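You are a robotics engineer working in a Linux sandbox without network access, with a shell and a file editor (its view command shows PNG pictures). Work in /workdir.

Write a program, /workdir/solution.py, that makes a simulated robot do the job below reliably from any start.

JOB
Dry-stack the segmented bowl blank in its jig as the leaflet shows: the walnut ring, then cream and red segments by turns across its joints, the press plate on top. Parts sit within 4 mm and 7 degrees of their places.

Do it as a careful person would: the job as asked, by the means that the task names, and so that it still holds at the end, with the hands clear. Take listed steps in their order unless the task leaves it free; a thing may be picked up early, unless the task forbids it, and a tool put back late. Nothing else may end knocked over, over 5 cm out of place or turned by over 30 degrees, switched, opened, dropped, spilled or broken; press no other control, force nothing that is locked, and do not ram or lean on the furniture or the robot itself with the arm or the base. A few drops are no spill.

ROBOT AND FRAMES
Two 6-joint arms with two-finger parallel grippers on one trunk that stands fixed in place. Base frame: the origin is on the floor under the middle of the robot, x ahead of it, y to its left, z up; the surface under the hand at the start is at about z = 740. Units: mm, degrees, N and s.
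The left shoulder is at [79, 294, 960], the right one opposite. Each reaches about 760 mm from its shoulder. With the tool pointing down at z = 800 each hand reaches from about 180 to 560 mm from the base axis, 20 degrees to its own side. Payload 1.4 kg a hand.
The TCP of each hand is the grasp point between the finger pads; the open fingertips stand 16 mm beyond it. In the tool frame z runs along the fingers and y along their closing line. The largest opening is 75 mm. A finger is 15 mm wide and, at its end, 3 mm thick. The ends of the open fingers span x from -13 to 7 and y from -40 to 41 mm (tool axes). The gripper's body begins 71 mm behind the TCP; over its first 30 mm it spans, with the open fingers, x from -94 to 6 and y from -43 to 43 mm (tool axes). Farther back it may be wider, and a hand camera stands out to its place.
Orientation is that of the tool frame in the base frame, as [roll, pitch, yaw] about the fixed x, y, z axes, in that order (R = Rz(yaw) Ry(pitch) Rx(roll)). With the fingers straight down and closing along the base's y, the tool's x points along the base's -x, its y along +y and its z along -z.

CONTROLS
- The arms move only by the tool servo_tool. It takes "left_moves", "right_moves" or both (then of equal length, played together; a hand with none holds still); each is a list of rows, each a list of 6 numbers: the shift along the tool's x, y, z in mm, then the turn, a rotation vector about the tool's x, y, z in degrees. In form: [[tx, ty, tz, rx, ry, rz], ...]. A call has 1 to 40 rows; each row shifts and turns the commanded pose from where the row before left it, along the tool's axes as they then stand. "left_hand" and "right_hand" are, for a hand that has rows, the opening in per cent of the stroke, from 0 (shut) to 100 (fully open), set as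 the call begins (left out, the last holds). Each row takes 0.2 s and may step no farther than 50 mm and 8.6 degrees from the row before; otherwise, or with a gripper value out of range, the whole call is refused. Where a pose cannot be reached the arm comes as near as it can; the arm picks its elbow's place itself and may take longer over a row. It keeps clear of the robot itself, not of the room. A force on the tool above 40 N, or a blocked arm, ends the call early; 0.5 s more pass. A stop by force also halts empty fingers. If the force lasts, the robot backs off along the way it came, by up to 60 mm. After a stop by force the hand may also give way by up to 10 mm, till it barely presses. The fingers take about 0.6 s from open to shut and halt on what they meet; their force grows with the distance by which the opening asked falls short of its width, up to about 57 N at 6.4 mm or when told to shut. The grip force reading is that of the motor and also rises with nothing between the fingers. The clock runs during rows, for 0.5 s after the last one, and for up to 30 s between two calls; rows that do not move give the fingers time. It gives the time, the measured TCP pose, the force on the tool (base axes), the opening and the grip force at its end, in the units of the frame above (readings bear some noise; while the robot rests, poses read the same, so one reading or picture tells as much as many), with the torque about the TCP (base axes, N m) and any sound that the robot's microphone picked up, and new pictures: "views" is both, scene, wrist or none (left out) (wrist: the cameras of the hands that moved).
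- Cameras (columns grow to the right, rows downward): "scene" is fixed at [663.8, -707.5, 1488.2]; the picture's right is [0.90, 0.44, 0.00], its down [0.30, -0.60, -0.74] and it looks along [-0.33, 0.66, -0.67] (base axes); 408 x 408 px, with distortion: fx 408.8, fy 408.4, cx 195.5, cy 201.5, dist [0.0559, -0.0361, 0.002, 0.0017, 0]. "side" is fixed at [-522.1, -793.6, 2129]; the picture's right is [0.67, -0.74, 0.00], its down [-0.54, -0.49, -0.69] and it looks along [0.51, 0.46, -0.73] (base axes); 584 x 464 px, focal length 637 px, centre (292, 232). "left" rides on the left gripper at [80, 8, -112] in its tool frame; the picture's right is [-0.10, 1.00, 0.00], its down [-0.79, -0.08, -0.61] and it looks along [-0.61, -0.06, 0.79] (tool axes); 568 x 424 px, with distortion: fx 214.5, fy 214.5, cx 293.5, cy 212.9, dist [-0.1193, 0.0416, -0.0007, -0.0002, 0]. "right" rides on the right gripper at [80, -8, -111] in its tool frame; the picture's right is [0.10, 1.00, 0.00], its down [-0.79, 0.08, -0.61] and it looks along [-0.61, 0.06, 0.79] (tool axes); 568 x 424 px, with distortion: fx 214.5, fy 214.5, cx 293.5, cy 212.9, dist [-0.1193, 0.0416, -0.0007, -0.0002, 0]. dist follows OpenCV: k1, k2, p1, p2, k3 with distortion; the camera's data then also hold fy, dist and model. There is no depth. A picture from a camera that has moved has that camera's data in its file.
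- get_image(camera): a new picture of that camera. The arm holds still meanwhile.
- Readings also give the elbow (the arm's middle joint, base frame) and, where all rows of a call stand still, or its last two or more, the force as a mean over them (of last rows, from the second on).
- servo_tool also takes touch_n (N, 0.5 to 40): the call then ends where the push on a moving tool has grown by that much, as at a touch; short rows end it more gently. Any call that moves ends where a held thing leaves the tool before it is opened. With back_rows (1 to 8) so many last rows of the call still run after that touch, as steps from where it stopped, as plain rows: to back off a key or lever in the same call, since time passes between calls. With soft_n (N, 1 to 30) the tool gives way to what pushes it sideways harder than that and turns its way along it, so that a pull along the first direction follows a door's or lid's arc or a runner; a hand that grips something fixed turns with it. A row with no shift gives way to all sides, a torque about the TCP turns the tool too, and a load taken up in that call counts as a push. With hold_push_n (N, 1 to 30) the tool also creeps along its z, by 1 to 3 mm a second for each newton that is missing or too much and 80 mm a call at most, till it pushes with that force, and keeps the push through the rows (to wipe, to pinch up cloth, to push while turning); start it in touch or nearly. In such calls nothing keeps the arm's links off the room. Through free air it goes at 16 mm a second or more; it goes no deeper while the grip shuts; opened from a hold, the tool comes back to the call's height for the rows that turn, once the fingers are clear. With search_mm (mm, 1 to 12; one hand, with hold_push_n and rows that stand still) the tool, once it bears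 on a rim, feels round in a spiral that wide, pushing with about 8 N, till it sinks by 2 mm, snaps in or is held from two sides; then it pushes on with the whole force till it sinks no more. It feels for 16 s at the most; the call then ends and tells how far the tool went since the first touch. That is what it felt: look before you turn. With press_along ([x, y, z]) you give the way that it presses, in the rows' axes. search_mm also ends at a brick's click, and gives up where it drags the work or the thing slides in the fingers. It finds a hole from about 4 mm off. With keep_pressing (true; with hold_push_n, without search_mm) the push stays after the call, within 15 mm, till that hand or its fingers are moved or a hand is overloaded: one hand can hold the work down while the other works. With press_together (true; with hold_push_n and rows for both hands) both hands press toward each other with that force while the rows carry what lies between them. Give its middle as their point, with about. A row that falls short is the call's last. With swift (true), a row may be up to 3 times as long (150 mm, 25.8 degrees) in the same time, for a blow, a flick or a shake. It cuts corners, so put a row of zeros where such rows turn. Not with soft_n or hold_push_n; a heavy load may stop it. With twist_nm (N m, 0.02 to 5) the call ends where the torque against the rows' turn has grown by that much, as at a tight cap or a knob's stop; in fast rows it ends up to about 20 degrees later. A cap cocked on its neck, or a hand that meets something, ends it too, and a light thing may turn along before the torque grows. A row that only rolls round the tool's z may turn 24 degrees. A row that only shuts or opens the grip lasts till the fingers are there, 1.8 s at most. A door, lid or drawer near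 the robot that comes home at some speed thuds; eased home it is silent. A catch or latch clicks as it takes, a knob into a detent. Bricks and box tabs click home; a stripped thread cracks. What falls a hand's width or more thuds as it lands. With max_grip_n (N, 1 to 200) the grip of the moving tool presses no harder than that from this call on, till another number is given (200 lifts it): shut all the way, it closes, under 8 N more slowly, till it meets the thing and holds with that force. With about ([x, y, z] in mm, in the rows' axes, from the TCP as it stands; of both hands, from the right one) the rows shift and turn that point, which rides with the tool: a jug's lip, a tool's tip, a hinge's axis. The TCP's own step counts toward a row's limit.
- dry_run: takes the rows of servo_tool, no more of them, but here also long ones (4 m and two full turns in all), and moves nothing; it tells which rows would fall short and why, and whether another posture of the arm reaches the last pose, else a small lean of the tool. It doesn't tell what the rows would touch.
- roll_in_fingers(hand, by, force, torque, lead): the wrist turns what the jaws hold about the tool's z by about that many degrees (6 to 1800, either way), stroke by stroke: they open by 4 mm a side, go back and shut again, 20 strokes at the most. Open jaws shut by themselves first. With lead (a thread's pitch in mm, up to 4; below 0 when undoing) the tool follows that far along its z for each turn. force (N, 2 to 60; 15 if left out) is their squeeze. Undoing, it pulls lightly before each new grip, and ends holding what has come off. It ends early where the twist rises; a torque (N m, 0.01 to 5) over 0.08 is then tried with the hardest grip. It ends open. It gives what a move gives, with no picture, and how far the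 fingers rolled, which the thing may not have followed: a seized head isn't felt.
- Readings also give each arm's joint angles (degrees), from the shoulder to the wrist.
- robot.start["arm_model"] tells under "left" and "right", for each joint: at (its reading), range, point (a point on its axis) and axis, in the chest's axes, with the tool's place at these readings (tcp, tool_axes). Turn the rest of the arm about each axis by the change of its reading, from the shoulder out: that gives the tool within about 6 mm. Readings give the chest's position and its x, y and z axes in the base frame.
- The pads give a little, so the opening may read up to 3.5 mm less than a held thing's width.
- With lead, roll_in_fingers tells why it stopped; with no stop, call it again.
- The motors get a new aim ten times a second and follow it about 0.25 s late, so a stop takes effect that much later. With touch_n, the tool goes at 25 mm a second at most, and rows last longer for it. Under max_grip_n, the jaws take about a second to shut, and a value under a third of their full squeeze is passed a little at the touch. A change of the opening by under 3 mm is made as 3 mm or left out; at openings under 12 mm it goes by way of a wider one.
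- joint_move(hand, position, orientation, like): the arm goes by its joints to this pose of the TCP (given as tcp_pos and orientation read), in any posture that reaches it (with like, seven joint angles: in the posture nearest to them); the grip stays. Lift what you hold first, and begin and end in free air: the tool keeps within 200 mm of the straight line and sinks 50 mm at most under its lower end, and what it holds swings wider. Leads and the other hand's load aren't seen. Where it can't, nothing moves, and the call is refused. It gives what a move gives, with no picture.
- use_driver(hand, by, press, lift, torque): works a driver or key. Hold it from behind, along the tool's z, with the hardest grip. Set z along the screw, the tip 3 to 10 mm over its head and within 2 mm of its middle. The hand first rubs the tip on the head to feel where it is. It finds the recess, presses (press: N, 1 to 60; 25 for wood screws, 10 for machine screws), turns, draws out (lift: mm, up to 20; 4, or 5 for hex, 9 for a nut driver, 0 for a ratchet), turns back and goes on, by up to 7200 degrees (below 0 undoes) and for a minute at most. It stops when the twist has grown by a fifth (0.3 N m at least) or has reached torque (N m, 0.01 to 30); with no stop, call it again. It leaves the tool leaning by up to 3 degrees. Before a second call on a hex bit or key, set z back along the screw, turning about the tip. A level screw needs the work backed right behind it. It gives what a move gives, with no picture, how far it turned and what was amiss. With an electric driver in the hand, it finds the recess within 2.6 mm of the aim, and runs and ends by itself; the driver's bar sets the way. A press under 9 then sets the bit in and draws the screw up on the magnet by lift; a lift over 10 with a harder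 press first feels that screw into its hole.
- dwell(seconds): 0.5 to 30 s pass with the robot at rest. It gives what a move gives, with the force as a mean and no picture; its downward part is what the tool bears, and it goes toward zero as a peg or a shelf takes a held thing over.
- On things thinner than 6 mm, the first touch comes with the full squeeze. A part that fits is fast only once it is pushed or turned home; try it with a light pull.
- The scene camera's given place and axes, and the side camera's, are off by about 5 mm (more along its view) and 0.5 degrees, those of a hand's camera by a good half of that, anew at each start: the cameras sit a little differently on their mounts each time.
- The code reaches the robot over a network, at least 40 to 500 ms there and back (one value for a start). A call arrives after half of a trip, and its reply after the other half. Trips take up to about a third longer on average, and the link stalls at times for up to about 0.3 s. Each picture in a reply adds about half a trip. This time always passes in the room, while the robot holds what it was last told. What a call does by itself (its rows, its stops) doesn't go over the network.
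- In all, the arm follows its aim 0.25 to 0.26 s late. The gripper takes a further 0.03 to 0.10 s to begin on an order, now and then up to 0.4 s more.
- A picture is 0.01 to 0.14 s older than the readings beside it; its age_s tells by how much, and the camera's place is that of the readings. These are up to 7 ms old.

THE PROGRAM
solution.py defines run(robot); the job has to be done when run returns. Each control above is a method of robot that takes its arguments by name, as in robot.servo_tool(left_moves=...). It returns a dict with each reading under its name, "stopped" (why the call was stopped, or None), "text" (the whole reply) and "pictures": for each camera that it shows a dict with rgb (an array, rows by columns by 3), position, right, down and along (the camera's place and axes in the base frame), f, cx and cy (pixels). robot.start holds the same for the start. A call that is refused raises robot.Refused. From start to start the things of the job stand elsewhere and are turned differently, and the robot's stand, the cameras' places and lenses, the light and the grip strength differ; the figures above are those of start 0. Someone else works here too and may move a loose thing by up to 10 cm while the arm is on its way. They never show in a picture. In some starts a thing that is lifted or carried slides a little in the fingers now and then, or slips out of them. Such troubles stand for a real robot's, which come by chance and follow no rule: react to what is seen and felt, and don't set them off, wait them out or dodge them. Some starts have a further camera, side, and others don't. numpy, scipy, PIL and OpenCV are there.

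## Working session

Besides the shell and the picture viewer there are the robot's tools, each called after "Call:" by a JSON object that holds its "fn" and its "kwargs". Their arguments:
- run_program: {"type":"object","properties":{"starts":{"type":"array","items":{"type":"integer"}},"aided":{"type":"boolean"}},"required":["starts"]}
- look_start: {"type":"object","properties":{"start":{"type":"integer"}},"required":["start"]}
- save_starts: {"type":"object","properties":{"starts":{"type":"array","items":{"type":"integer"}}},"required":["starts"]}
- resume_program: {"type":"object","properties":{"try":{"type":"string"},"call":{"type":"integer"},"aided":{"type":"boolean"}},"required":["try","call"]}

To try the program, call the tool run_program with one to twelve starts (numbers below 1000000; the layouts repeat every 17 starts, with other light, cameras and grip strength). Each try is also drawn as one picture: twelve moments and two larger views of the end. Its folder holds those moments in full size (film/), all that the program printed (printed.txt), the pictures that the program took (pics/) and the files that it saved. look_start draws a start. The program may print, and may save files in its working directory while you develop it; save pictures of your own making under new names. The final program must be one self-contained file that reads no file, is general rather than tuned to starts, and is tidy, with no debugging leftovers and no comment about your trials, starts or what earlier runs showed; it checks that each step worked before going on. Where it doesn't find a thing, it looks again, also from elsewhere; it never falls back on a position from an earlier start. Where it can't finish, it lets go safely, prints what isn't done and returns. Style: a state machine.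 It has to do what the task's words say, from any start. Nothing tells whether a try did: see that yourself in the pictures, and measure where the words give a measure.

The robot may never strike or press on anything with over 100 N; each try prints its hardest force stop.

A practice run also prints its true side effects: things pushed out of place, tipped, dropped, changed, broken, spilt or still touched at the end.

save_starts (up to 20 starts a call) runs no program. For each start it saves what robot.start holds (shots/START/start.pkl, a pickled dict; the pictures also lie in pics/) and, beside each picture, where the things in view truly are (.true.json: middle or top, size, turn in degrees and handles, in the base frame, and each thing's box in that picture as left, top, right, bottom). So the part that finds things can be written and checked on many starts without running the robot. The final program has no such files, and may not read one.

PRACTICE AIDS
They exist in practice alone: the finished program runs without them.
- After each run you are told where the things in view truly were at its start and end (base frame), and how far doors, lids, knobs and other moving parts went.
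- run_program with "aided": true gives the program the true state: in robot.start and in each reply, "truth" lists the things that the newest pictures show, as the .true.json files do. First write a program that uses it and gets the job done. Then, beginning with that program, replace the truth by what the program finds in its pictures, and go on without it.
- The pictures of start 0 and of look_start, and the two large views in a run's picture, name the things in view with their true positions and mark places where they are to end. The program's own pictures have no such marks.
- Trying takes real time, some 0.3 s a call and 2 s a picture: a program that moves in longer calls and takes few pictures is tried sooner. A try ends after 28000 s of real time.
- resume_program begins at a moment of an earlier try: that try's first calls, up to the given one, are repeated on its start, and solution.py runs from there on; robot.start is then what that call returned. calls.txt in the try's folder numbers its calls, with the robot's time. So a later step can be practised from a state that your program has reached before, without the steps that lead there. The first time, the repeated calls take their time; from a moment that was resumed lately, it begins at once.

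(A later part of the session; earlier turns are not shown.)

```bash
cd /workdir && cat src/00_geometry.py src/10_shapes.py
```

```text
"""Dry-stacks the segmented bowl blank in its jig.

The hand cameras find the parts by fitting their known shapes to the edges in
the pictures. Views of the jig calibrate the arms first. Every grip and every
placing is steered by a picture from close by and checked by another.
Lengths are in mm and angles in degrees; poses are 4 x 4 matrices.
"""
import functools
import itertools

import cv2
import numpy as np
from scipy.optimize import least_squares, linear_sum_assignment
from scipy.spatial import ConvexHull
from scipy.spatial.transform import Rotation

X, Y, Z = np.eye(3)


# ------------------------------------------------------------------- poses

def unit(v):
    return v / (np.linalg.norm(v, axis=-1, keepdims=True) + 1e-12)


def turn(rotation_vector):
    pose = np.eye(4)
    pose[:3, :3] = cv2.Rodrigues(np.radians(np.asarray(rotation_vector, float)))[0]
    return pose


def shift(vector):
    pose = np.eye(4)
    pose[:3, 3] = vector
    return pose


def inverse(pose):
    result = np.eye(4)
    result[:3, :3] = pose[:3, :3].T
    result[:3, 3] = -pose[:3, 3] @ pose[:3, :3]
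    return result


def carry(pose, points):
    """Points given in a pose's frame, in the outer frame; for an array of poses, once for each."""
    if pose.ndim > 2:
        return points @ np.swapaxes(pose[..., :3, :3], -1, -2) + pose[..., None, :3, 3]
    return points @ pose[:3, :3].T + pose[:3, 3]


def moved(pose, step):
    """The pose shifted by step[:3] and turned by step[3:] about its own origin."""
    result = turn(step[3:]) @ pose
    result[:3, 3] = pose[:3, 3] + step[:3]
    return result


def step_between(start, end):
    rotation = Rotation.from_matrix(end[:3, :3] @ start[:3, :3].T)
    return np.r_[end[:3, 3] - start[:3, 3], rotation.as_rotvec(degrees=True)]


def heading(vector):
    return np.degrees(np.arctan2(vector[1], vector[0]))


def direction(angle):
    return np.array([np.cos(np.radians(angle)), np.sin(np.radians(angle)), 0.0])


def angle_between(a, b):
    return np.degrees(np.arccos(np.clip(unit(a) @ unit(b), -1, 1)))


def spread(*deviations):
    return np.diag(np.square(deviations, dtype=float))


# -------------------------------------------------------------- kinematics

FINGERS_DOWN = turn(180 * Y)
WRIST = np.array([-44.0, 0.0, -166.3])
UPPER_ARM, FOREARM, ELBOW_SET, WRIST_LINK = 264.0, 245.0, 60.0, 74.0


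def arm_base(side):
    return np.array([60.0, 300.0 * side, 960.0])


def hand_pose(position, yaw, lean=0.0, roll=0.0):
    """Fingers down, leant about the level line across `yaw`, then rolled about themselves."""
    return shift(position) @ turn(yaw * Z) @ turn(lean * Y) @ turn(roll * Z) @ FINGERS_DOWN


def about(axis, angles):
    """The rotation matrices for an array of angles about one axis."""
    cross, angles = np.cross(np.eye(3), axis), np.radians(angles)[..., None, None]
    return np.eye(3) + np.sin(angles) * cross + (1 - np.cos(angles)) * (cross @ cross)


def forward(side, joints):
    """The tool's pose for six joint angles, or for an array of such; side is 1 (left) or -1 (right)."""
    q = np.moveaxis(joints, -1, 0)
    angles = np.radians(np.stack([q[1], q[1] + q[2], q[1] + q[2] - 90, q[1] + q[2] + q[3]], -1))
    links = np.array([UPPER_ARM, FOREARM, ELBOW_SET, WRIST_LINK])
    swivel = about(Z, -side * q[0])
    axes = (swivel @ about(Y, q[1] + q[2] + q[3] - 180) @ about(X, side * (q[4] - 90))
            @ about(Z, side * q[5]) @ FINGERS_DOWN[:3, :3])
    out, up = 20 + np.sin(angles) @ links, np.cos(angles) @ links
    poses = np.tile(np.eye(4), q[0].shape + (1, 1))
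    poses[..., :3, :3] = axes
    poses[..., :3, 3] = arm_base(side) + out[..., None] * swivel[..., 0] + up[..., None] * Z - axes @ WRIST
    return poses


def backward(side, poses):
    """The joint angles for a pose or an array of poses; the elbow is straight where out of reach."""
    wrist = poses[..., :3, 3] + poses[..., :3, :3] @ WRIST - arm_base(side)
    azimuth = np.arctan2(wrist[..., 1], wrist[..., 0])
    cos, sin = np.cos(azimuth)[..., None], np.sin(azimuth)[..., None]
    axes = poses[..., :3, :3] @ FINGERS_DOWN[:3, :3]
    outward = cos * axes[..., 0, :] + sin * axes[..., 1, :]
    across = cos * axes[..., 1, :] - sin * axes[..., 0, :]
    pitch = np.arctan2(outward[..., 2], axes[..., 2, 2])
    roll = -np.arcsin(np.clip(across[..., 2], -1, 1))
    yaw = np.arctan2(across[..., 0], across[..., 1])
    out = np.hypot(wrist[..., 0], wrist[..., 1]) + WRIST_LINK * np.sin(pitch) - 20
    up = wrist[..., 2] + WRIST_LINK * np.cos(pitch)
    lower = np.hypot(FOREARM, ELBOW_SET)
    bend = np.arccos(np.clip((out ** 2 + up ** 2 - UPPER_ARM ** 2 - lower ** 2)
                             / (2 * UPPER_ARM * lower), -1, 1))
    shoulder = np.arctan2(out, up) - np.arctan2(lower * np.sin(bend), UPPER_ARM + lower * np.cos(bend))
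    elbow = bend + np.arctan2(ELBOW_SET, FOREARM)
    return np.degrees(np.stack([-side * azimuth, shoulder, elbow, pitch + np.pi - shoulder - elbow,
                                np.pi / 2 + side * roll, side * yaw], -1))


# ------------------------------------------------------------------ shapes

THICKNESS = 18.0
TRAY_HEIGHT = 9.0
JIG_HEIGHT, JIG_RADIUS = 25.5, 85.0
FENCE_INNER, FENCE_OUTER, FENCE_HEIGHT = 59.1, 67.15, 5.0
PIN_RADIUS, PIN_HEIGHT = 5.0, 52.5
PLATE_RADIUS, PLATE_HEIGHT = 60.0, 12.0
KNOB_RADIUS, KNOB_SHOULDER, KNOB_TOP, BORE_RADIUS = 18.4, 39.0, 42.0, 5.0
TIP, STROKE = 16.0, 75.0
MITRE = np.tan(np.radians(22.5))


def polygon(corners, radius, first=0.0):
    return radius * np.array([direction(first + 360 * k / corners)[:2] for k in range(corners)])


def prism(outline, bottom, top):
    return np.array([[x, y, z] for z in (bottom, top) for x, y in outline], float)


def edge(start, end, normal, other, tint, span, piece):
    """Pieces of the edge between two faces with these normals, the narrower `span` wide."""
    count = max(1, round(np.linalg.norm(end - start) / piece) - 1)
    places = np.linspace(0, 1, count + 2)[1:-1]
    return [(start + (end - start) * t, unit(end - start), normal, other, tint, span) for t in places]


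def prism_edges(outline, bottom, top, tint, piece, facing=1, uprights=True):
    """The edges of a prism on an anticlockwise outline; facing -1 makes it a hole."""
    pieces = []
    corners = np.c_[outline, np.zeros(len(outline))]
    normals = facing * np.cross(unit(np.roll(corners, -1, 0) - corners), Z)
    for k, corner in enumerate(corners):
        following = corners[(k + 1) % len(corners)]
        for z, cap in ((bottom, -Z), (top, Z)):
            pieces += edge(corner + z * Z, following + z * Z, normals[k], cap, tint, top - bottom, piece)
        if uprights:
            pieces += edge(corner + bottom * Z, corner + top * Z, normals[k], normals[k - 1], tint, top - bottom, 6)
    return pieces


def rim(radius, z, cap, tint, span, count, facing=1):
    outwards = [direction(360 * k / count) for k in range(count)]
    return [(radius * n + z * Z, np.cross(Z, n), facing * n, cap, tint, span) for n in outwards]


class Shape:
    """Convex solids, which hide and obstruct, and pieces of their edges, which are fitted."""

    def __init__(self, solids, pieces):
        self.solids = solids
        self.corners = np.vstack(solids)
        self.radius = np.linalg.norm(self.corners, axis=1).max()
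        self.planes = [np.unique(ConvexHull(solid).equations.round(5), axis=0) for solid in solids]
        self.points, self.tangents, self.normals, self.others, self.tints, self.spans = map(np.array, zip(*pieces))

    def distance(self, points):
        """About how far each point lies outside; negative inside."""
        return np.min([(points @ p[:, :3].T + p[:, 3]).max(-1) for p in self.planes], axis=0)

    def hides(self, points, eye, margin):
        """Which points it hides from the eye when grown by the margin."""
        hidden = np.zeros(len(points), bool)
        for planes in self.planes:
            height = points @ planes[:, :3].T + planes[:, 3] - margin
            rate = (eye - points) @ planes[:, :3].T
            crossing = -height / np.where(np.abs(rate) < 1e-9, 1e-9, rate)
            enter = np.where(rate < 0, crossing, 0).max(1)
            leave = np.where(rate >= 0, crossing, 1).min(1)
            hidden |= enter < leave
        return hidden


def segment_shape(tint, length, width):
    """Its x runs along it and its y points out of the ring."""
    short = length - 2 * width * MITRE
    outline = np.array([[-short, -width], [short, -width], [length, width], [-length, width]]) / 2
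    half = THICKNESS / 2
    return Shape([prism(outline, -half, half)], prism_edges(outline, -half, half, tint, 5))


def jig_shape():
    """Its origin is the foot of the pin, and its x is square to a side of the fence."""
    inner, outer = (polygon(8, reach / np.cos(np.radians(22.5)), 22.5) for reach in (FENCE_INNER, FENCE_OUTER))
    fence = [prism([inner[k - 1], outer[k - 1], outer[k], inner[k]], 0, FENCE_HEIGHT) for k in range(8)]
    pieces = (prism_edges(outer, 0, FENCE_HEIGHT, 'fence', 7, uprights=False)
              + prism_edges(inner, 0, FENCE_HEIGHT, 'fence', 7, facing=-1, uprights=False)
              + rim(JIG_RADIUS, 0, Z, 'white', 100, 64))
    return Shape([prism(polygon(24, JIG_RADIUS), -JIG_HEIGHT, 0),
                  prism(polygon(8, PIN_RADIUS + 0.5), 0, PIN_HEIGHT), *fence], pieces)


def plate_shape():
    """Its origin is the middle of its underside."""
    pieces = (rim(PLATE_RADIUS, PLATE_HEIGHT, Z, 'plate', 100, 64)
              + rim(KNOB_RADIUS, PLATE_HEIGHT, -Z, 'plain', 100, 16)
              + rim(KNOB_RADIUS, KNOB_SHOULDER, Z, 'plain', 100, 16)
              + rim(BORE_RADIUS, KNOB_TOP, Z, 'plain', 100, 10, facing=-1))
    return Shape([prism(polygon(24, PLATE_RADIUS), 0, PLATE_HEIGHT),
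                  prism(polygon(12, KNOB_RADIUS), PLATE_HEIGHT, KNOB_TOP)], pieces)


LENGTHS = {'walnut': 47.3, 'cream': 54.1, 'red': 54.1}
WIDTHS = {'walnut': 24.0, 'cream': 26.0, 'red': 26.0, 'plate': 2 * KNOB_RADIUS, 'jig': 2 * PIN_RADIUS}
SHAPES = {kind: segment_shape(kind, length, WIDTHS[kind]) for kind, length in LENGTHS.items()}
SHAPES.update(plate=plate_shape(), jig=jig_shape())

# A finger's sections along the tool's z: z, the x of its back edge, its thickness at the front edge.
FINGER_FRONT = 7.0
FINGER = np.array([[16, -4, 2], [6, -14, 3.3], [-9, -28, 5.5], [-24, -48, 13], [-34, -72, 18.5],
                   [-42, -95, 22], [-62, -95, 24]])


def finger_solids(opening):
    return [np.array([[x, side * (opening / 2 + y), z] for z, back, thick in pair
                      for x, y in ((FINGER_FRONT, 0), (FINGER_FRONT, thick), (back, 0), (back, thick / 2))])
            for side in (1, -1) for pair in zip(FINGER, FINGER[1:])]


def box(low, high):
    return np.array(list(itertools.product(*zip(low, high))), float)


PALM = [box((-95, -45, -85), (8, 45, -52)), box((-75, -30, -200), (-10, 30, -85))]
CAMERA = box((74, -22, -138), (102, 22, -106))

BEAM = np.array([[-150.0, -439.0, 782.0], [162.0, 439.0, 863.0]])
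COLUMN_RADIUS, COLUMN_FOOT = 65.0, 902.0


def hand_corners(opening):
    slides = box((-91, -opening / 2 - 22, -62), (4, opening / 2 + 22, -50))
    return np.unique(np.vstack([*finger_solids(opening), *PALM, CAMERA, slides]), axis=0)


def body_distance(points):
    """How far the points are from the robot's beam and from the columns of its arms."""
    points = np.stack([points[..., 0], np.abs(points[..., 1]), points[..., 2]], -1)
    beam = np.linalg.norm(points - points.clip(*BEAM), axis=-1)
    column = np.linalg.norm((points - arm_base(1))[..., :2], axis=-1) - COLUMN_RADIUS
    return np.minimum(beam, np.maximum(column, COLUMN_FOOT - points[..., 2]))
```

```bash
cd /workdir && cat src/20_vision.py
```

```text
# ---------------------------------------------------------------- pictures

WORKPLACE = np.array([[130.0, -560.0], [720.0, 700.0]])
CELL = 3.0
GRID = np.dstack(np.meshgrid(*(np.arange(low, high, CELL) for low, high in WORKPLACE.T), indexing='ij'))
FAINT_EDGE = 0.07
JOINT = 2.0  # between like parts that lie nearer than this, no edge need show


def ramp(value, start, end):
    return np.clip((value - start) / (end - start), 0, 1)


def disc(radius):
    return cv2.getStructuringElement(cv2.MORPH_ELLIPSE, (2 * radius + 1,) * 2)


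class Lens:
    def __init__(self, picture):
        self.focal = np.array([picture['f'], picture.get('fy', picture['f'])])
        self.centre = np.array([picture['cx'], picture['cy']])
        self.distortion = np.array(picture.get('dist', np.zeros(5)), float)
        self.height, self.width = picture['rgb'].shape[:2]
        pixels = np.dstack(np.meshgrid(np.arange(self.width), np.arange(self.height)))
        flat = (pixels - self.centre) / self.focal
        for _ in range(30):
            flat += 0.6 * (pixels - self.pixels(np.dstack([flat, np.ones(flat.shape[:2])]))) / self.focal
        self.rays = np.dstack([flat, np.ones(flat.shape[:2])])

    def pixels(self, points):
        """Where points, given in the camera's frame, show."""
        x, y = np.moveaxis(points[..., :2] / np.maximum(points[..., 2:], 1e-3), -1, 0).clip(-3, 3)
        k1, k2, p1, p2, k3 = self.distortion
        r = x * x + y * y
        gain = 1 + r * (k1 + r * (k2 + r * k3))
        return self.centre + self.focal * np.stack([x * gain + 2 * p1 * x * y + p2 * (r + 2 * x * x),
                                                    y * gain + p1 * (r + 2 * y * y) + 2 * p2 * x * y], -1)


def sample(image, pixels):
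    """The image's values at fractional pixel places."""
    flat = pixels.reshape(len(pixels), -1, 2).astype(np.float32)
    values = cv2.remap(image, flat, None, cv2.INTER_LINEAR, borderMode=cv2.BORDER_REPLICATE)
    return values.reshape(pixels.shape[:-1] + image.shape[2:])


class View:
    """A hand camera's picture, with the camera's place and how well each pixel matches each tint."""

    def __init__(self, rgb, lens, tool, mount, opening, table):
        self.lens, self.tool, self.table = lens, tool, table
        self.pose = tool @ mount
        self.eye = self.pose[:3, 3]
        self.image = np.log(rgb.astype(np.float32) + 12)
        hand = np.zeros(rgb.shape[:2], np.uint8)
        for solid in finger_solids(opening) + PALM:
            outline = lens.pixels(carry(inverse(mount), solid)).clip(-2000, 2000)
            cv2.fillConvexPoly(hand, cv2.convexHull(outline.round().astype(np.int32)), 1)
        self.unobstructed = cv2.dilate(hand, disc(3)) == 0
        self.unobstructed[:3] = self.unobstructed[-3:] = False
        self.unobstructed[:, :3] = self.unobstructed[:, -3:] = False
        x, y = np.moveaxis(self.level(BEAM[1, 2]), -1, 0)
        self.unobstructed &= (x > BEAM[1, 0] + 2) | (np.abs(y) > BEAM[1, 1] + 2)
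        ground = self.level(table)
        self.workplace = self.unobstructed & np.all((ground > WORKPLACE[0]) & (ground < WORKPLACE[1]), -1)
        self.tints = {name: (255 * layer + 0.5).astype(np.uint8) for name, layer in self.classify().items()}

    def rays(self, pixels=...):
        return self.lens.rays[pixels] @ self.pose[:3, :3].T

    def level(self, height):
        """Where each pixel's ray comes down to this height."""
        rays, drop = self.rays(), max(self.eye[2] - height, 0)
        return self.eye[:2] + rays[..., :2] * (drop / np.maximum(-rays[..., 2:], 1e-3))

    def tint(self, name):
        return self.tints[name] / np.float32(255)

    def classify(self):
        """Colours are taken relative to the table's wood, which cancels light and colour cast."""
        r, g, b = cv2.split(cv2.GaussianBlur(self.image, (0, 0), 0.7))
        redness, yellowness, light = r - g, g - b, g
        wood = self.workplace & (r - b > 0.3) & (r - b < 1.0) & (redness < 0.4) & (redness > 0.05) & (light > 4.3)
        if wood.sum() < 200:
            wood = self.unobstructed
        redness, yellowness, light = (channel - np.median(channel[wood]) for channel in (redness, yellowness, light))
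        hue = redness + yellowness
        print_strokes = cv2.morphologyEx(light, cv2.MORPH_BLACKHAT, disc(4))
        return {
            'fence': ramp(redness, 0.08, 0.2) * ramp(yellowness, 0.02, 0.15) * ramp(light, -1.0, -0.7),
            'white': ramp(yellowness, -0.17, -0.23) * ramp(light, 0.0, 0.2),
            'tray': ramp(redness, -0.12, -0.18) * ramp(light, 0.2, 0.0) * ramp(light, -1.2, -0.9),
            'walnut': ramp(redness, -0.06, 0.0) * ramp(redness, 0.35, 0.25) * ramp(light, 0.2, 0.0) * np.maximum(
                ramp(redness - yellowness, 0.06, 0.13), ramp(light, -0.7, -1.0) * ramp(redness, 0.0, 0.06)),
            'red': ramp(redness, 0.25, 0.4) * ramp(redness - yellowness, 0.2, 0.4),
            'cream': ramp(hue, -0.05, -0.11) * ramp(hue - 0.15 * light, -0.5, -0.4) * ramp(yellowness, -0.22, -0.17)
            * ramp(light, -1.0, -0.7) * ramp(print_strokes, 0.2, 0.1),
            'plate': ramp(light, -0.05, 0.3) * ramp(hue, -0.22, -0.14),
            'table': ramp(np.hypot(redness, yellowness), 0.09, 0.05) * ramp(np.abs(light), 0.6, 0.45),
            'plain': np.zeros_like(light),
        }

    def correct(self, change):
        """Takes the camera to have been elsewhere by this much."""
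        self.tool, self.pose = change @ self.tool, change @ self.pose
        self.eye = self.pose[:3, 3]

    def project(self, points):
        return self.lens.pixels((points - self.eye) @ self.pose[:3, :3])

    def shows(self, pixels):
        column, row = np.moveaxis(pixels.round().astype(int), -1, 0)
        return self.unobstructed[row.clip(0, self.lens.height - 1), column.clip(0, self.lens.width - 1)]

    def shows_all(self, points):
        return ((points - self.eye) @ self.pose[:3, 2]).min() > 10 and self.shows(self.project(points)).all()

    def overhead(self, layer, height):
        """A layer of the picture as seen from above on a level plane, and where that is in view."""
        points = np.dstack([GRID, np.full(GRID.shape[:2], height)])
        pixels = self.project(points)
        return sample(layer, pixels), self.shows(pixels) & (unit(points - self.eye) @ self.pose[:3, 2] > 0.4)

    def smooth(self, name, blur):
        """A tint, or for 'edges' the tensor of the colour gradients, blurred."""
        if name != 'edges':
            return cv2.GaussianBlur(self.tint(name), (0, 0), blur)
        dx, dy = (cv2.Sobel(self.image, -1, *order, scale=1 / 8) for order in ((1, 0), (0, 1)))
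        tensor = np.dstack([(dx * dx).sum(-1), (2 * dx * dy).sum(-1), (dy * dy).sum(-1)])
        return cv2.GaussianBlur(tensor / (tensor[..., :1] + tensor[..., 2:] + FAINT_EDGE ** 2), (0, 0), blur)


# ----------------------------------------------------------- shape fitting

class Outline:
    """The pieces of a shape's edges that a view shows, and how they move when its pose does."""

    def __init__(self, view, shape, pose, others):
        eye = carry(inverse(pose), view.eye)
        sight = eye - shape.points
        scale = view.lens.focal[0] / np.linalg.norm(sight, axis=1)
        facing = np.stack([(unit(sight) * n).sum(1) for n in (shape.normals, shape.others)])
        breadth = facing * shape.spans * scale
        border = facing.min(0) <= 0
        chosen = np.flatnonzero(facing.max(0) > 0)
        points = carry(pose, shape.points[chosen])
        keep = view.shows(view.project(points))
        if len(shape.solids) > 1:
            keep &= ~shape.hides(shape.points[chosen], eye, -0.7)
        afloat = points + 2 * unit(view.eye - points)
        for other in others:
            back = inverse(other.pose)
            keep &= ~other.shape.hides(carry(back, afloat), carry(back, view.eye), 0.5)
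            if other.shape is shape:
                keep &= other.distance(points) > JOINT
        chosen, points = chosen[keep], points[keep]
        self.count = len(chosen)
        self.border, self.tints = border[chosen], shape.tints[chosen]
        self.pixels = view.project(points)
        gradient = np.stack([view.project(points + 0.1 * axis) - self.pixels for axis in (X, Y, Z)], -1) / 0.1
        self.along = unit(np.einsum('nij,nj->ni', gradient, shape.tangents[chosen] @ pose[:3, :3].T))
        outward = np.einsum('nij,nj->ni', gradient, (shape.normals + shape.others)[chosen] @ pose[:3, :3].T)
        self.across = self.along[:, ::-1] * [-1, 1]
        self.across *= np.where((self.across * outward).sum(1) < 0, -1, 1)[:, None]
        arms = np.radians(points - pose[:3, 3])
        self.motion = np.concatenate([gradient, np.cross(arms[:, None], gradient)], -1)
        narrow = np.where(border, breadth.max(0), breadth.min(0))[chosen]
        self.noise = 0.35 + np.where(narrow < 3, 0.6 * narrow, 0)

    def match(self, view, steps, blur):
        """For each trial step of the pose, how well edges and tints agree with the picture."""
        pixels = self.pixels[:, None] + steps @ self.motion.transpose(0, 2, 1)
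        x, y = self.across.T
        tensor = sample(view.smooth('edges', blur), pixels)
        score = (tensor @ np.c_[x * x - 0.25, x * y, y * y - 0.25][..., None])[..., 0]
        gap = (1 + blur) * self.across[:, None]
        for tint in set(self.tints):
            these = (self.tints == tint) & self.border
            if these.any():
                layer = view.smooth(tint, blur)
                score[these] += sample(layer, (pixels - gap)[these]) - sample(layer, (pixels + gap)[these])
        return score.mean(0)

    def offsets(self, view, reach):
        """How far across each piece the best edge of the picture lies, and how clear it is."""
        places = np.arange(-reach - 1.0, reach + 1.1, 0.25)
        pixels = (self.pixels[:, None, None] + places[:, None, None] * self.across[:, None, None]
                  + np.array([-1.5, -0.5, 0.5, 1.5])[:, None] * self.along[:, None, None])
        profile = sample(view.image, pixels).mean(2)
        profile = np.exp(profile / 2)
        strength = np.linalg.norm(profile[:, 6:] - profile[:, :-6], axis=-1) / profile.mean((1, 2))[:, None] / 0.75
        before, here, after = strength[:, :-2], strength[:, 1:-1], strength[:, 2:]
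        places = places[4:-4]
        worth = (here >= before) * (here > after) * here / (here + 2 * FAINT_EDGE) * np.exp(-(places / reach) ** 2)
        best = (np.arange(self.count), worth.argmax(1))
        curve = np.minimum(before[best] - 2 * here[best] + after[best], -1e-6)
        offset = places[best[1]] + 0.125 * np.clip((before[best] - after[best]) / curve, -2, 2)
        return offset, ramp(here[best], 0.4 * FAINT_EDGE, 1.5 * FAINT_EDGE) * (worth[best] > 0)


class Fit:
    def __init__(self, pose, covariance, support=0.0, count=0, information=None):
        self.pose, self.covariance, self.information = pose, covariance, information
        self.support, self.count = support, count


FEWEST_PIECES = 8
TRIALS = np.random.default_rng(0).standard_normal((500, 6))
TRIALS = np.vstack([np.zeros(6), TRIALS, -TRIALS])


def search(view, shape, prior, covariance, others=()):
    """A rough pose: the best of many drawn round the prior one, in ever narrower rounds."""
    pose, scatter, stiffness = prior, covariance, np.linalg.inv(covariance)
    for _ in range(6):
        outline = Outline(view, shape, pose, others)
        if outline.count < FEWEST_PIECES:
            break
        width = np.sqrt(np.einsum('nik,kl,nil->', outline.motion, scatter, outline.motion) / outline.count / 2)
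        steps = TRIALS @ np.linalg.cholesky(scatter).T
        total = steps + step_between(prior, pose)
        score = (outline.match(view, steps, 3.0 if width > 6 else 1.6 if width > 2.5 else 0.8)
                 - 0.008 * np.sum(total @ stiffness * total, axis=1))
        best = steps[np.argsort(-score)[:30]]
        pose, scatter = moved(pose, best[:10].mean(0)), np.cov(best.T) + 0.05 * scatter
        if width < 1.5:
            break
    return pose


def refine(view, shape, pose, prior, covariance, others=()):
    """Draws the shape's edges onto the picture's and weighs that against the prior pose."""
    stiffness = np.linalg.inv(covariance)
    for reach in (3.0, 2.5, 2.0, 1.5, 1.5):
        outline = Outline(view, shape, pose, others)
        if outline.count < FEWEST_PIECES:
            return Fit(prior, covariance, count=outline.count)
        offset, clearness = outline.offsets(view, reach)
        rows = np.einsum('ni,nik->nk', outline.across, outline.motion)
        pull, step = stiffness @ step_between(pose, prior), np.zeros(6)
        for _ in range(3):
            miss = offset - rows @ step
            weight = clearness / outline.noise ** 2 / (1 + (miss / (0.4 * reach)) ** 2) ** 2
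            information = rows.T @ (rows * weight[:, None])
            step = np.linalg.solve(information + stiffness, rows.T @ (weight * offset) + pull)
        pose = moved(pose, step)
    support = np.mean(clearness * ramp(np.abs(miss) / outline.noise, 3.5, 1.5))
    return Fit(pose, np.linalg.inv(information + stiffness), support, outline.count, information)


def locate(view, shape, prior, covariance, others=()):
    return refine(view, shape, search(view, shape, prior, covariance, others), prior, covariance, others)
```

```bash
cd /workdir && cat src/25_finding.py
```

```text
# ---------------------------------------------------------- finding things

class Thing:
    def __init__(self, kind, pose, merit=0.0, shape=None):
        self.kind, self.pose, self.merit = kind, pose, merit
        self.shape = shape or SHAPES[kind]

    @property
    def position(self):
        return self.pose[:3, 3]

    @property
    def tilt(self):
        return angle_between(self.pose[:3, 2], Z)

    @property
    def corners(self):
        return carry(self.pose, self.shape.corners)

    def distance(self, points):
        return self.shape.distance(carry(inverse(self.pose), points))

    def gap(self, point):
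        """The level distance from its middle to a point."""
        return np.hypot(*(self.position - point)[:2])


def silhouette(view, solids):
    mask = np.zeros(view.unobstructed.shape, np.uint8)
    for corners in solids:
        if ((corners - view.eye) @ view.pose[:3, 2]).min() > 10:
            cv2.fillConvexPoly(mask, cv2.convexHull((16 * view.project(corners)).astype(np.int32)), 1, shift=4)
    return mask


def resting_turns():
    """The ways in which a segment may lie: flat, propped on something, or upright."""
    rests = [np.eye(4), turn(90 * X), turn(-90 * X), turn(90 * X) @ turn(112.5 * Z)]
    rests += [turn(tilt * direction(axis)) for tilt in (17, 30) for axis in range(0, 360, 45)]
    return np.array([turn(yaw * Z) @ rest for rest in rests for yaw in range(0, 360, 10)])


RESTING_TURNS = resting_turns()
LIES_FLAT = RESTING_TURNS[:, 2, 2] > 0.999
COMPASS = np.array([direction(angle)[:2] for angle in range(0, 360, 15)])
SEGMENT_FACES = np.array([[3, 2, 1, 0], [4, 5, 6, 7], [0, 1, 5, 4], [1, 2, 6, 5], [2, 3, 7, 6], [3, 0, 4, 7]])
UNSEEN, DOUBTFUL, CONVINCING, FAIR, SURE = 0.35, 0.53, 0.6, 0.68, 0.8  # merits


def distinct(poses, count, apart=22):
    """The first few poses that differ from all before them."""
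    chosen = []
    for pose in poses:
        if len(chosen) < count and all(np.linalg.norm(step_between(other, pose)) > apart for other in chosen):
            chosen.append(pose)
    return chosen


def patches(mask):
    """The separate patches of a mask that are large enough to be of a segment."""
    count, labels, stats, _ = cv2.connectedComponentsWithStats(
        cv2.morphologyEx(mask.astype(np.uint8), cv2.MORPH_OPEN, disc(3)), connectivity=4)
    return [(labels == label).astype(np.uint8) for label in range(1, count)
            if 100 < stats[label, cv2.CC_STAT_AREA] < 20000]


def matching_poses(view, patch, corners, height):
    """The resting poses in which the outline of these corners best matches that of the patch."""
    rays = view.rays(patch > cv2.erode(patch, disc(1)))
    sight = unit(unit(rays).mean(0))
    centre = view.eye + sight * (height - view.eye[2]) / sight[2]
    across = unit(np.cross(sight, view.pose[:3, 1]))
    screen = np.array([across, np.cross(sight, across)])

    def extents(lines):
        flat = lines @ screen.T * (np.linalg.norm(centre - view.eye) / (lines @ sight))[..., None]
        return (flat @ COMPASS.T).max(-2)

    miss = extents(rays) - extents(centre + corners - view.eye)
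    offsets = 2 * miss @ COMPASS / len(COMPASS)
    miss -= offsets @ COMPASS.T
    cost = np.hypot(miss.std(1), 0.35 * miss.mean(1)) - 0.5 * LIES_FLAT
    lines = centre + offsets @ screen - view.eye
    places = view.eye + lines * (height - view.eye[2]) / lines[:, 2:]
    return distinct([shift(places[best]) @ RESTING_TURNS[best] for best in np.argsort(cost)[:60]
                     if cost[best] < min(3.2, cost.min() + 1.2)], 5)


def face_normals(faces):
    return unit(np.cross(faces[..., 2, :] - faces[..., 0, :], faces[..., 3, :] - faces[..., 1, :]))


def resting_corners(kind):
    return np.einsum('bij,cj->bci', RESTING_TURNS[:, :3, :3], SHAPES[kind].corners)


def poses_by_outline(view, kind, patch, height):
    return matching_poses(view, patch, resting_corners(kind), height)


def poses_by_top(view, kind, patch, height):
    """Takes each plain region of the patch for a segment's upper face."""
    faces = resting_corners(kind)[:, SEGMENT_FACES]
    tops = faces[np.arange(len(faces)), face_normals(faces)[..., 2].argmax(1)]
    plain = view.smooth('edges', 0.8) @ [1, 0, 1] < 0.4
    return [pose for region in patches(patch & plain)
            for pose in matching_poses(view, cv2.dilate(region, disc(2)), tops, height)]


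def poses_by_sweep(view, kind, patch, height):
    """The poses of a flat segment, anywhere on the patch, whose top best matches the picture's edges."""
    rays = view.rays(cv2.erode(patch, disc(3)) > 0)
    places = view.eye + rays * (height + THICKNESS / 2 - view.eye[2]) / rays[:, 2:]
    centres = np.unique((places / 3).round(), axis=0) * [3, 3, 0] + height * Z
    if not 0 < len(centres) < 700:
        return []
    shape, turns = SHAPES[kind], RESTING_TURNS[LIES_FLAT]
    upper = shape.points[:, 2] > THICKNESS / 2 - 0.1
    points, tangents = (np.einsum('bij,pj->bpi', turns[:, :3, :3], v[upper]) for v in (shape.points, shape.tangents))
    middle = centres.mean(0) + points
    x, y = np.moveaxis(unit(view.project(middle + tangents) - view.project(middle)), -1, 0)
    tensor = sample(view.smooth('edges', 1.6), view.project(centres[:, None, None] + points))
    score = np.einsum('cbpk,bpk->cb', tensor, np.dstack([y * y - 0.25, -x * y, x * x - 0.25]))
    ranking = zip(*np.unravel_index(np.argsort(-score, axis=None)[:80], score.shape))
    return distinct([shift(centres[c]) @ turns[b] for c, b in ranking], 4)


def top_up(pose):
    """A segment has the same shape either way up."""
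    return pose if pose[2, 2] >= 0 else pose @ turn(180 * Y)


def judge(view, kind, fit, others):
    """The part as fitted, with a merit for how well its edges and its colour explain the picture."""
    if kind == 'plate':
        return judge_plate(view, fit)
    segment = Thing(kind, top_up(fit.pose))
    faces = segment.corners[SEGMENT_FACES]
    top, body = (silhouette(view, [part]) for part in (faces[face_normals(faces)[:, 2].argmax()], segment.corners))
    in_front = [thing.corners for thing in others if thing.kind == kind or thing.position[2] > segment.position[2] + 6]
    open_to_view = view.unobstructed & (silhouette(view, in_front) == 0)
    inside = (3 * cv2.erode(top, disc(1)) + cv2.erode(body, disc(1))) * open_to_view
    around = (cv2.dilate(body, disc(4)) > cv2.dilate(body, disc(1))) & open_to_view
    if inside.sum() > 40 and around.any():
        tint = view.tint(kind)
        colour = ramp(np.average(tint, weights=inside), 0.2, 0.92) - 0.3 * tint[around].mean()
        sunk = view.table - segment.corners[:, 2].min()
        segment.merit = fit.support * colour - 0.07 * ramp(segment.tilt, 4, 10) - 0.3 * ramp(sunk, 6, 14)
    return segment


def lie_doubt(pose, level, height):
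    """How far a segment may be off this pose; one that seems to lie flat is taken to."""
    tilt = 0.7 if pose[2, 2] > 0.997 else 5.0
    return spread(level, level, height, tilt, tilt, 6)


def try_pose(view, kind, pose, known):
    sight = (pose[:3, 3] - view.eye) / (pose[2, 3] - view.eye[2])
    doubt = lie_doubt(pose, 2, 1)
    doubt[:3, :3] += 6 ** 2 * np.outer(sight, sight)
    return judge(view, kind, locate(view, SHAPES[kind], pose, doubt, known), known)


def guess_segments(view, kind, known, heights, near=None):
    """Every fair reading of the patches of one colour as segments, but for the known things."""
    mask = (view.tint(kind) > 0.5) & view.workplace
    mask &= cv2.dilate(silhouette(view, [thing.corners for thing in known if thing.kind == kind]), disc(2)) == 0
    if near is not None:
        mask &= silhouette(view, [near + box((-45, -45, -15), (45, 45, 15))]) > 0
    guesses = []
    for patch in patches(mask):
        patch = cv2.dilate(patch, disc(3)) & mask
        for method, height in itertools.product((poses_by_outline, poses_by_top, poses_by_sweep), heights):
            if cv2.erode(patch, disc(3)).sum() > 20:
                tried = [try_pose(view, kind, pose, known) for pose in method(view, kind, patch, height)]
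                guesses += [guess for guess in tried if guess.merit > CONVINCING]
                explained = silhouette(view, [guess.corners for guess in tried if guess.merit > SURE])
                patch = patch & (cv2.dilate(explained, disc(2)) == 0)
    return [guess for guess in guesses if near is None or guess.gap(near) < 30]


def cross_check(views, guess, known):
    """The guess refined by all the views that show its place well; its merit is their mean."""
    pose, doubt, merits = guess.pose, lie_doubt(guess.pose, 4, 4), []
    for view in sorted(views, key=lambda view: np.linalg.norm(view.eye - guess.position)):
        if len(merits) < 4 and view.shows_all(guess.corners):
            fit = locate(view, guess.shape, pose, doubt, known)
            merits.append(judge(view, guess.kind, fit, known).merit)
            if merits[-1] > CONVINCING:
                pose, doubt = fit.pose, fit.covariance + lie_doubt(pose, 4, 4) / 9
    return Thing(guess.kind, pose, np.maximum([guess.merit, *merits], UNSEEN).mean())


def find_segments(views, kind, known, heights):
    """The segments of one kind that the views agree on, the surest first."""
    guesses = [guess for view in views for guess in guess_segments(view, kind, known, heights)]
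    guesses.sort(key=lambda guess: -guess.merit)
    poses, found = distinct([guess.pose for guess in guesses], 60, 16), []
    guesses = [guess for guess in guesses if any(guess.pose is pose for pose in poses)]
    for segment in sorted((cross_check(views, guess, known) for guess in guesses), key=lambda found: -found.merit):
        if segment.merit > CONVINCING and all(other.distance(segment.position) > 7.5 for other in [*known, *found]):
            found.append(segment)
    return found


def confirm(views, kind, pose, doubt, others, handicap=0.0):
    """The part drawn onto the nearest edges of these views; its merit is their mean."""
    fits = [refine(view, SHAPES[kind], pose, pose, doubt, others) for view in views]
    merits = np.maximum([judge(view, kind, fit, others).merit for view, fit in zip(views, fits)], UNSEEN)
    step = np.average([step_between(pose, fit.pose) for fit in fits], 0, merits ** 4)
    return Thing(kind, top_up(moved(pose, step)), merits.mean() - handicap)


def best_of(guesses):
    return max(guesses, key=lambda guess: guess.merit)


def hold_doubt(tool):
    """How far a held part may be from where it was gripped; the pads leave it little play across them."""
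    axes = np.kron(np.eye(2), tool[:3, :3])
    return axes @ spread(1.2, 0.7, 1.5, 0.5, 0.7, 0.6) @ axes.T


SLIDES = np.array([[x, 0, z, 0, swing, 0] for x in range(-12, 13) for z in range(-6, 11) for swing in range(-6, 7, 3)])


def find_slide(view, shape, hold):
    """The part's pose in the tool's frame: as gripped, unless slid or swung it explains the picture far better."""
    def oddness(fit):
        return np.linalg.norm(step_between(gripped, fit.pose) / [6, 6, 6, 12, 12, 12])

    def worth(fit):
        return fit.support * min(fit.count / firm.count, 1) - 0.04 * oddness(fit)

    gripped, doubt = view.tool @ hold, hold_doubt(view.tool)
    firm = locate(view, shape, gripped, doubt)
    if firm.support > 0.92 or firm.count < FEWEST_PIECES:
        return hold
    seeds, steps = [], SLIDES @ np.kron(np.eye(2), view.tool[:3, :3].T)
    for swing in (0, -15, 15):
        pose = moved(gripped, np.r_[0, 0, 0, swing * view.tool[:3, 1]])
        outline = Outline(view, shape, pose, ())
        if outline.count >= FEWEST_PIECES:
            score = outline.match(view, steps, 0.8) - 0.005 * np.linalg.norm(SLIDES[:, :3], axis=1)
            seeds += distinct((moved(pose, steps[best]) for best in np.argsort(-score)[:60]), 5, 5)
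    slid = max((refine(view, shape, seed, seed, 4 * doubt) for seed in seeds), key=worth)
    return inverse(view.tool) @ slid.pose if worth(slid) > firm.support + 0.07 else hold


KERNEL = CELL * np.dstack(np.meshgrid(*[np.arange(-36, 37)] * 2, indexing='ij'))
KERNEL_RADIUS = np.linalg.norm(KERNEL, axis=-1)


def ring_mean(layer, seen, inner, outer, weights=1.0):
    """For each cell, the layer's mean on a ring about it; what isn't seen counts for a little against."""
    ring = (KERNEL_RADIUS >= inner) & (KERNEL_RADIUS <= outer)
    total, share = (cv2.filter2D(image.astype(np.float32), -1, (kernel / ring.sum()).astype(np.float32),
                                 borderType=cv2.BORDER_CONSTANT)
                    for image, kernel in ((layer * seen, ring * weights), (seen, ring)))
    return total / (share + 0.25)


def peaks(score, count=3):
    for _ in range(count):
        place = GRID[np.unravel_index(score.argmax(), score.shape)]
        yield place
        score = np.where(np.linalg.norm(GRID - place, axis=-1) < 40, score.min(), score)


def loaded_jig(load):
    """The jig and what lies on it as one shape; the load's poses are in the jig's frame."""
    things, pieces = [Thing('jig', np.eye(4)), *load], []
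    for thing in things:
        shape, axes = thing.shape, thing.pose[:3, :3].T
        points = carry(thing.pose, shape.points)
        plain = [other.distance(points) > JOINT for other in things if other.shape is shape and other is not thing]
        pieces += itertools.compress(zip(points, shape.tangents @ axes, shape.normals @ axes, shape.others @ axes,
                                         shape.tints, shape.spans), np.all([np.ones(len(points)), *plain], axis=0))
    return Shape([carry(thing.pose, solid) for thing in things for solid in thing.shape.solids], pieces)


def find_turn(view, load, pose):
    """How far the jig is turned from this pose, as its load shows even where it hides the fence."""
    shape, doubt = loaded_jig(load), spread(1.5, 1.5, 1, 0.3, 0.3, 5)
    fits = [locate(view, shape, pose @ turn(yaw * Z), doubt) for yaw in (0, -14, 14, -28, 28)]
    turns = np.array([step_between(pose, fit.pose)[5] for fit in fits])
    return turns[np.argmax([fit.support for fit in fits] - 0.002 * np.abs(turns))]


def find_jig(view, last=None, load=()):
    """The fit of the jig, anywhere or round its last pose and turned nearly as it was; `load` rides on it."""
    floor, yaw = view.table + JIG_HEIGHT, 0.0 if last is None else heading(last[:3, 0])
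    fence, seen = view.overhead(view.tint('fence'), floor + FENCE_HEIGHT)
    white, _ = view.overhead(view.tint('white'), floor)
    score = ring_mean(fence, seen, 57, 72) + ring_mean(white, seen, 72, 84) - ring_mean(white, seen, 92, 106)
    if load:
        score -= 10 * (np.linalg.norm(GRID - last[:2, 3], axis=-1) > 125)
    fits = []
    for place, extra in itertools.product(peaks(score), (0, -15, 15)):
        pose = shift([*place, floor]) @ turn((yaw + extra) * Z)
        others = [Thing(thing.kind, pose @ thing.pose) for thing in load]
        doubt = spread(6, 6, 2, 0.6, 0.6, 6) if load else spread(8, 8, 8, 3, 3, 6)
        fits.append(locate(view, SHAPES['jig'], pose, doubt, others))
    best = max(fits, key=lambda fit: fit.support * min(fit.count, 90))
    if best.support < 0.75 or best.count < 45:
        return None
    best.pose = best.pose @ turn(-45 * round(step_between(turn(yaw * Z), best.pose)[5] / 45) * Z)
    if load:
        best.pose = best.pose @ turn(find_turn(view, load, best.pose) * Z)
    return best


def judge_plate(view, fit):
    top = view.project(carry(fit.pose, np.array([42 * direction(a) + PLATE_HEIGHT * Z for a in range(0, 360, 10)])))
    shown = view.shows(top)
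    wood = np.maximum(view.tint('plate'), view.tint('table'))
    colour = sample(wood, top)[shown].mean() if fit.count > 30 and shown.any() else 0.0
    return Thing('plate', fit.pose, fit.support * ramp(colour, 0.0, 0.5))


def find_plates(views):
    """The plate, found by its round edge, as a list of one or none."""
    guesses = []
    for view in views:
        height = view.table + TRAY_HEIGHT
        light, seen = view.overhead(cv2.GaussianBlur(view.image.mean(-1), (0, 0), 1), height + PLATE_HEIGHT)
        slope = np.dstack(np.gradient(light))
        slope /= np.linalg.norm(slope, axis=-1, keepdims=True) + 0.04
        score = -sum(ring_mean(slope[..., k], seen, 56, 64, unit(KERNEL)[..., k]) for k in (0, 1))
        for place in peaks(score):
            fit = locate(view, SHAPES['plate'], shift([*place, height]), spread(5, 5, 5, 2, 2, 0.1))
            guesses.append((judge_plate(view, fit), fit.count))
    plate = max(guesses, key=lambda guess: guess[0].merit * min(guess[1], 80))[0]
    return [plate] if plate.merit > CONVINCING else []


class Ground:
    """A map of the trays, and of how much level room there is at each place on them or on the table."""

    def __init__(self, views, table):
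        self.table = table
        grey, bare = (self.vote(views, tint, height) for tint, height in (('tray', TRAY_HEIGHT), ('table', 0)))
        for operation, radius in ((cv2.MORPH_OPEN, 1), (cv2.MORPH_CLOSE, 12), (cv2.MORPH_OPEN, 14)):
            grey = cv2.morphologyEx(grey, operation, disc(radius))
        trays = np.zeros_like(grey)
        for contour in cv2.findContours(grey, cv2.RETR_EXTERNAL, cv2.CHAIN_APPROX_SIMPLE)[0]:
            cv2.fillConvexPoly(trays, cv2.boxPoints(cv2.minAreaRect(contour)).round().astype(np.int32), 1)
        self.tray = cv2.dilate(trays, disc(2))
        levels = (cv2.medianBlur(bare, 5) * (1 - self.tray), cv2.erode(trays, disc(1)))
        self.room = CELL * np.max([cv2.distanceTransform(level, cv2.DIST_L2, 5) for level in levels], axis=0)

    def vote(self, views, tint, height):
        votes = 0.0
        for view in views:
            layer, seen = view.overhead(view.tint(tint), self.table + height)
            votes += seen * (layer - 0.5) / (np.sum((GRID - view.eye[:2]) ** 2, -1) + 200 ** 2) ** 2
        return (votes > 0).astype(np.uint8)

    def distance(self, points):
        cells = ((points[..., :2] - WORKPLACE[0]) / CELL).round().astype(int).clip(0, np.array(self.tray.shape) - 1)
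        return points[..., 2] - self.table - TRAY_HEIGHT * self.tray[cells[..., 0], cells[..., 1]]
```

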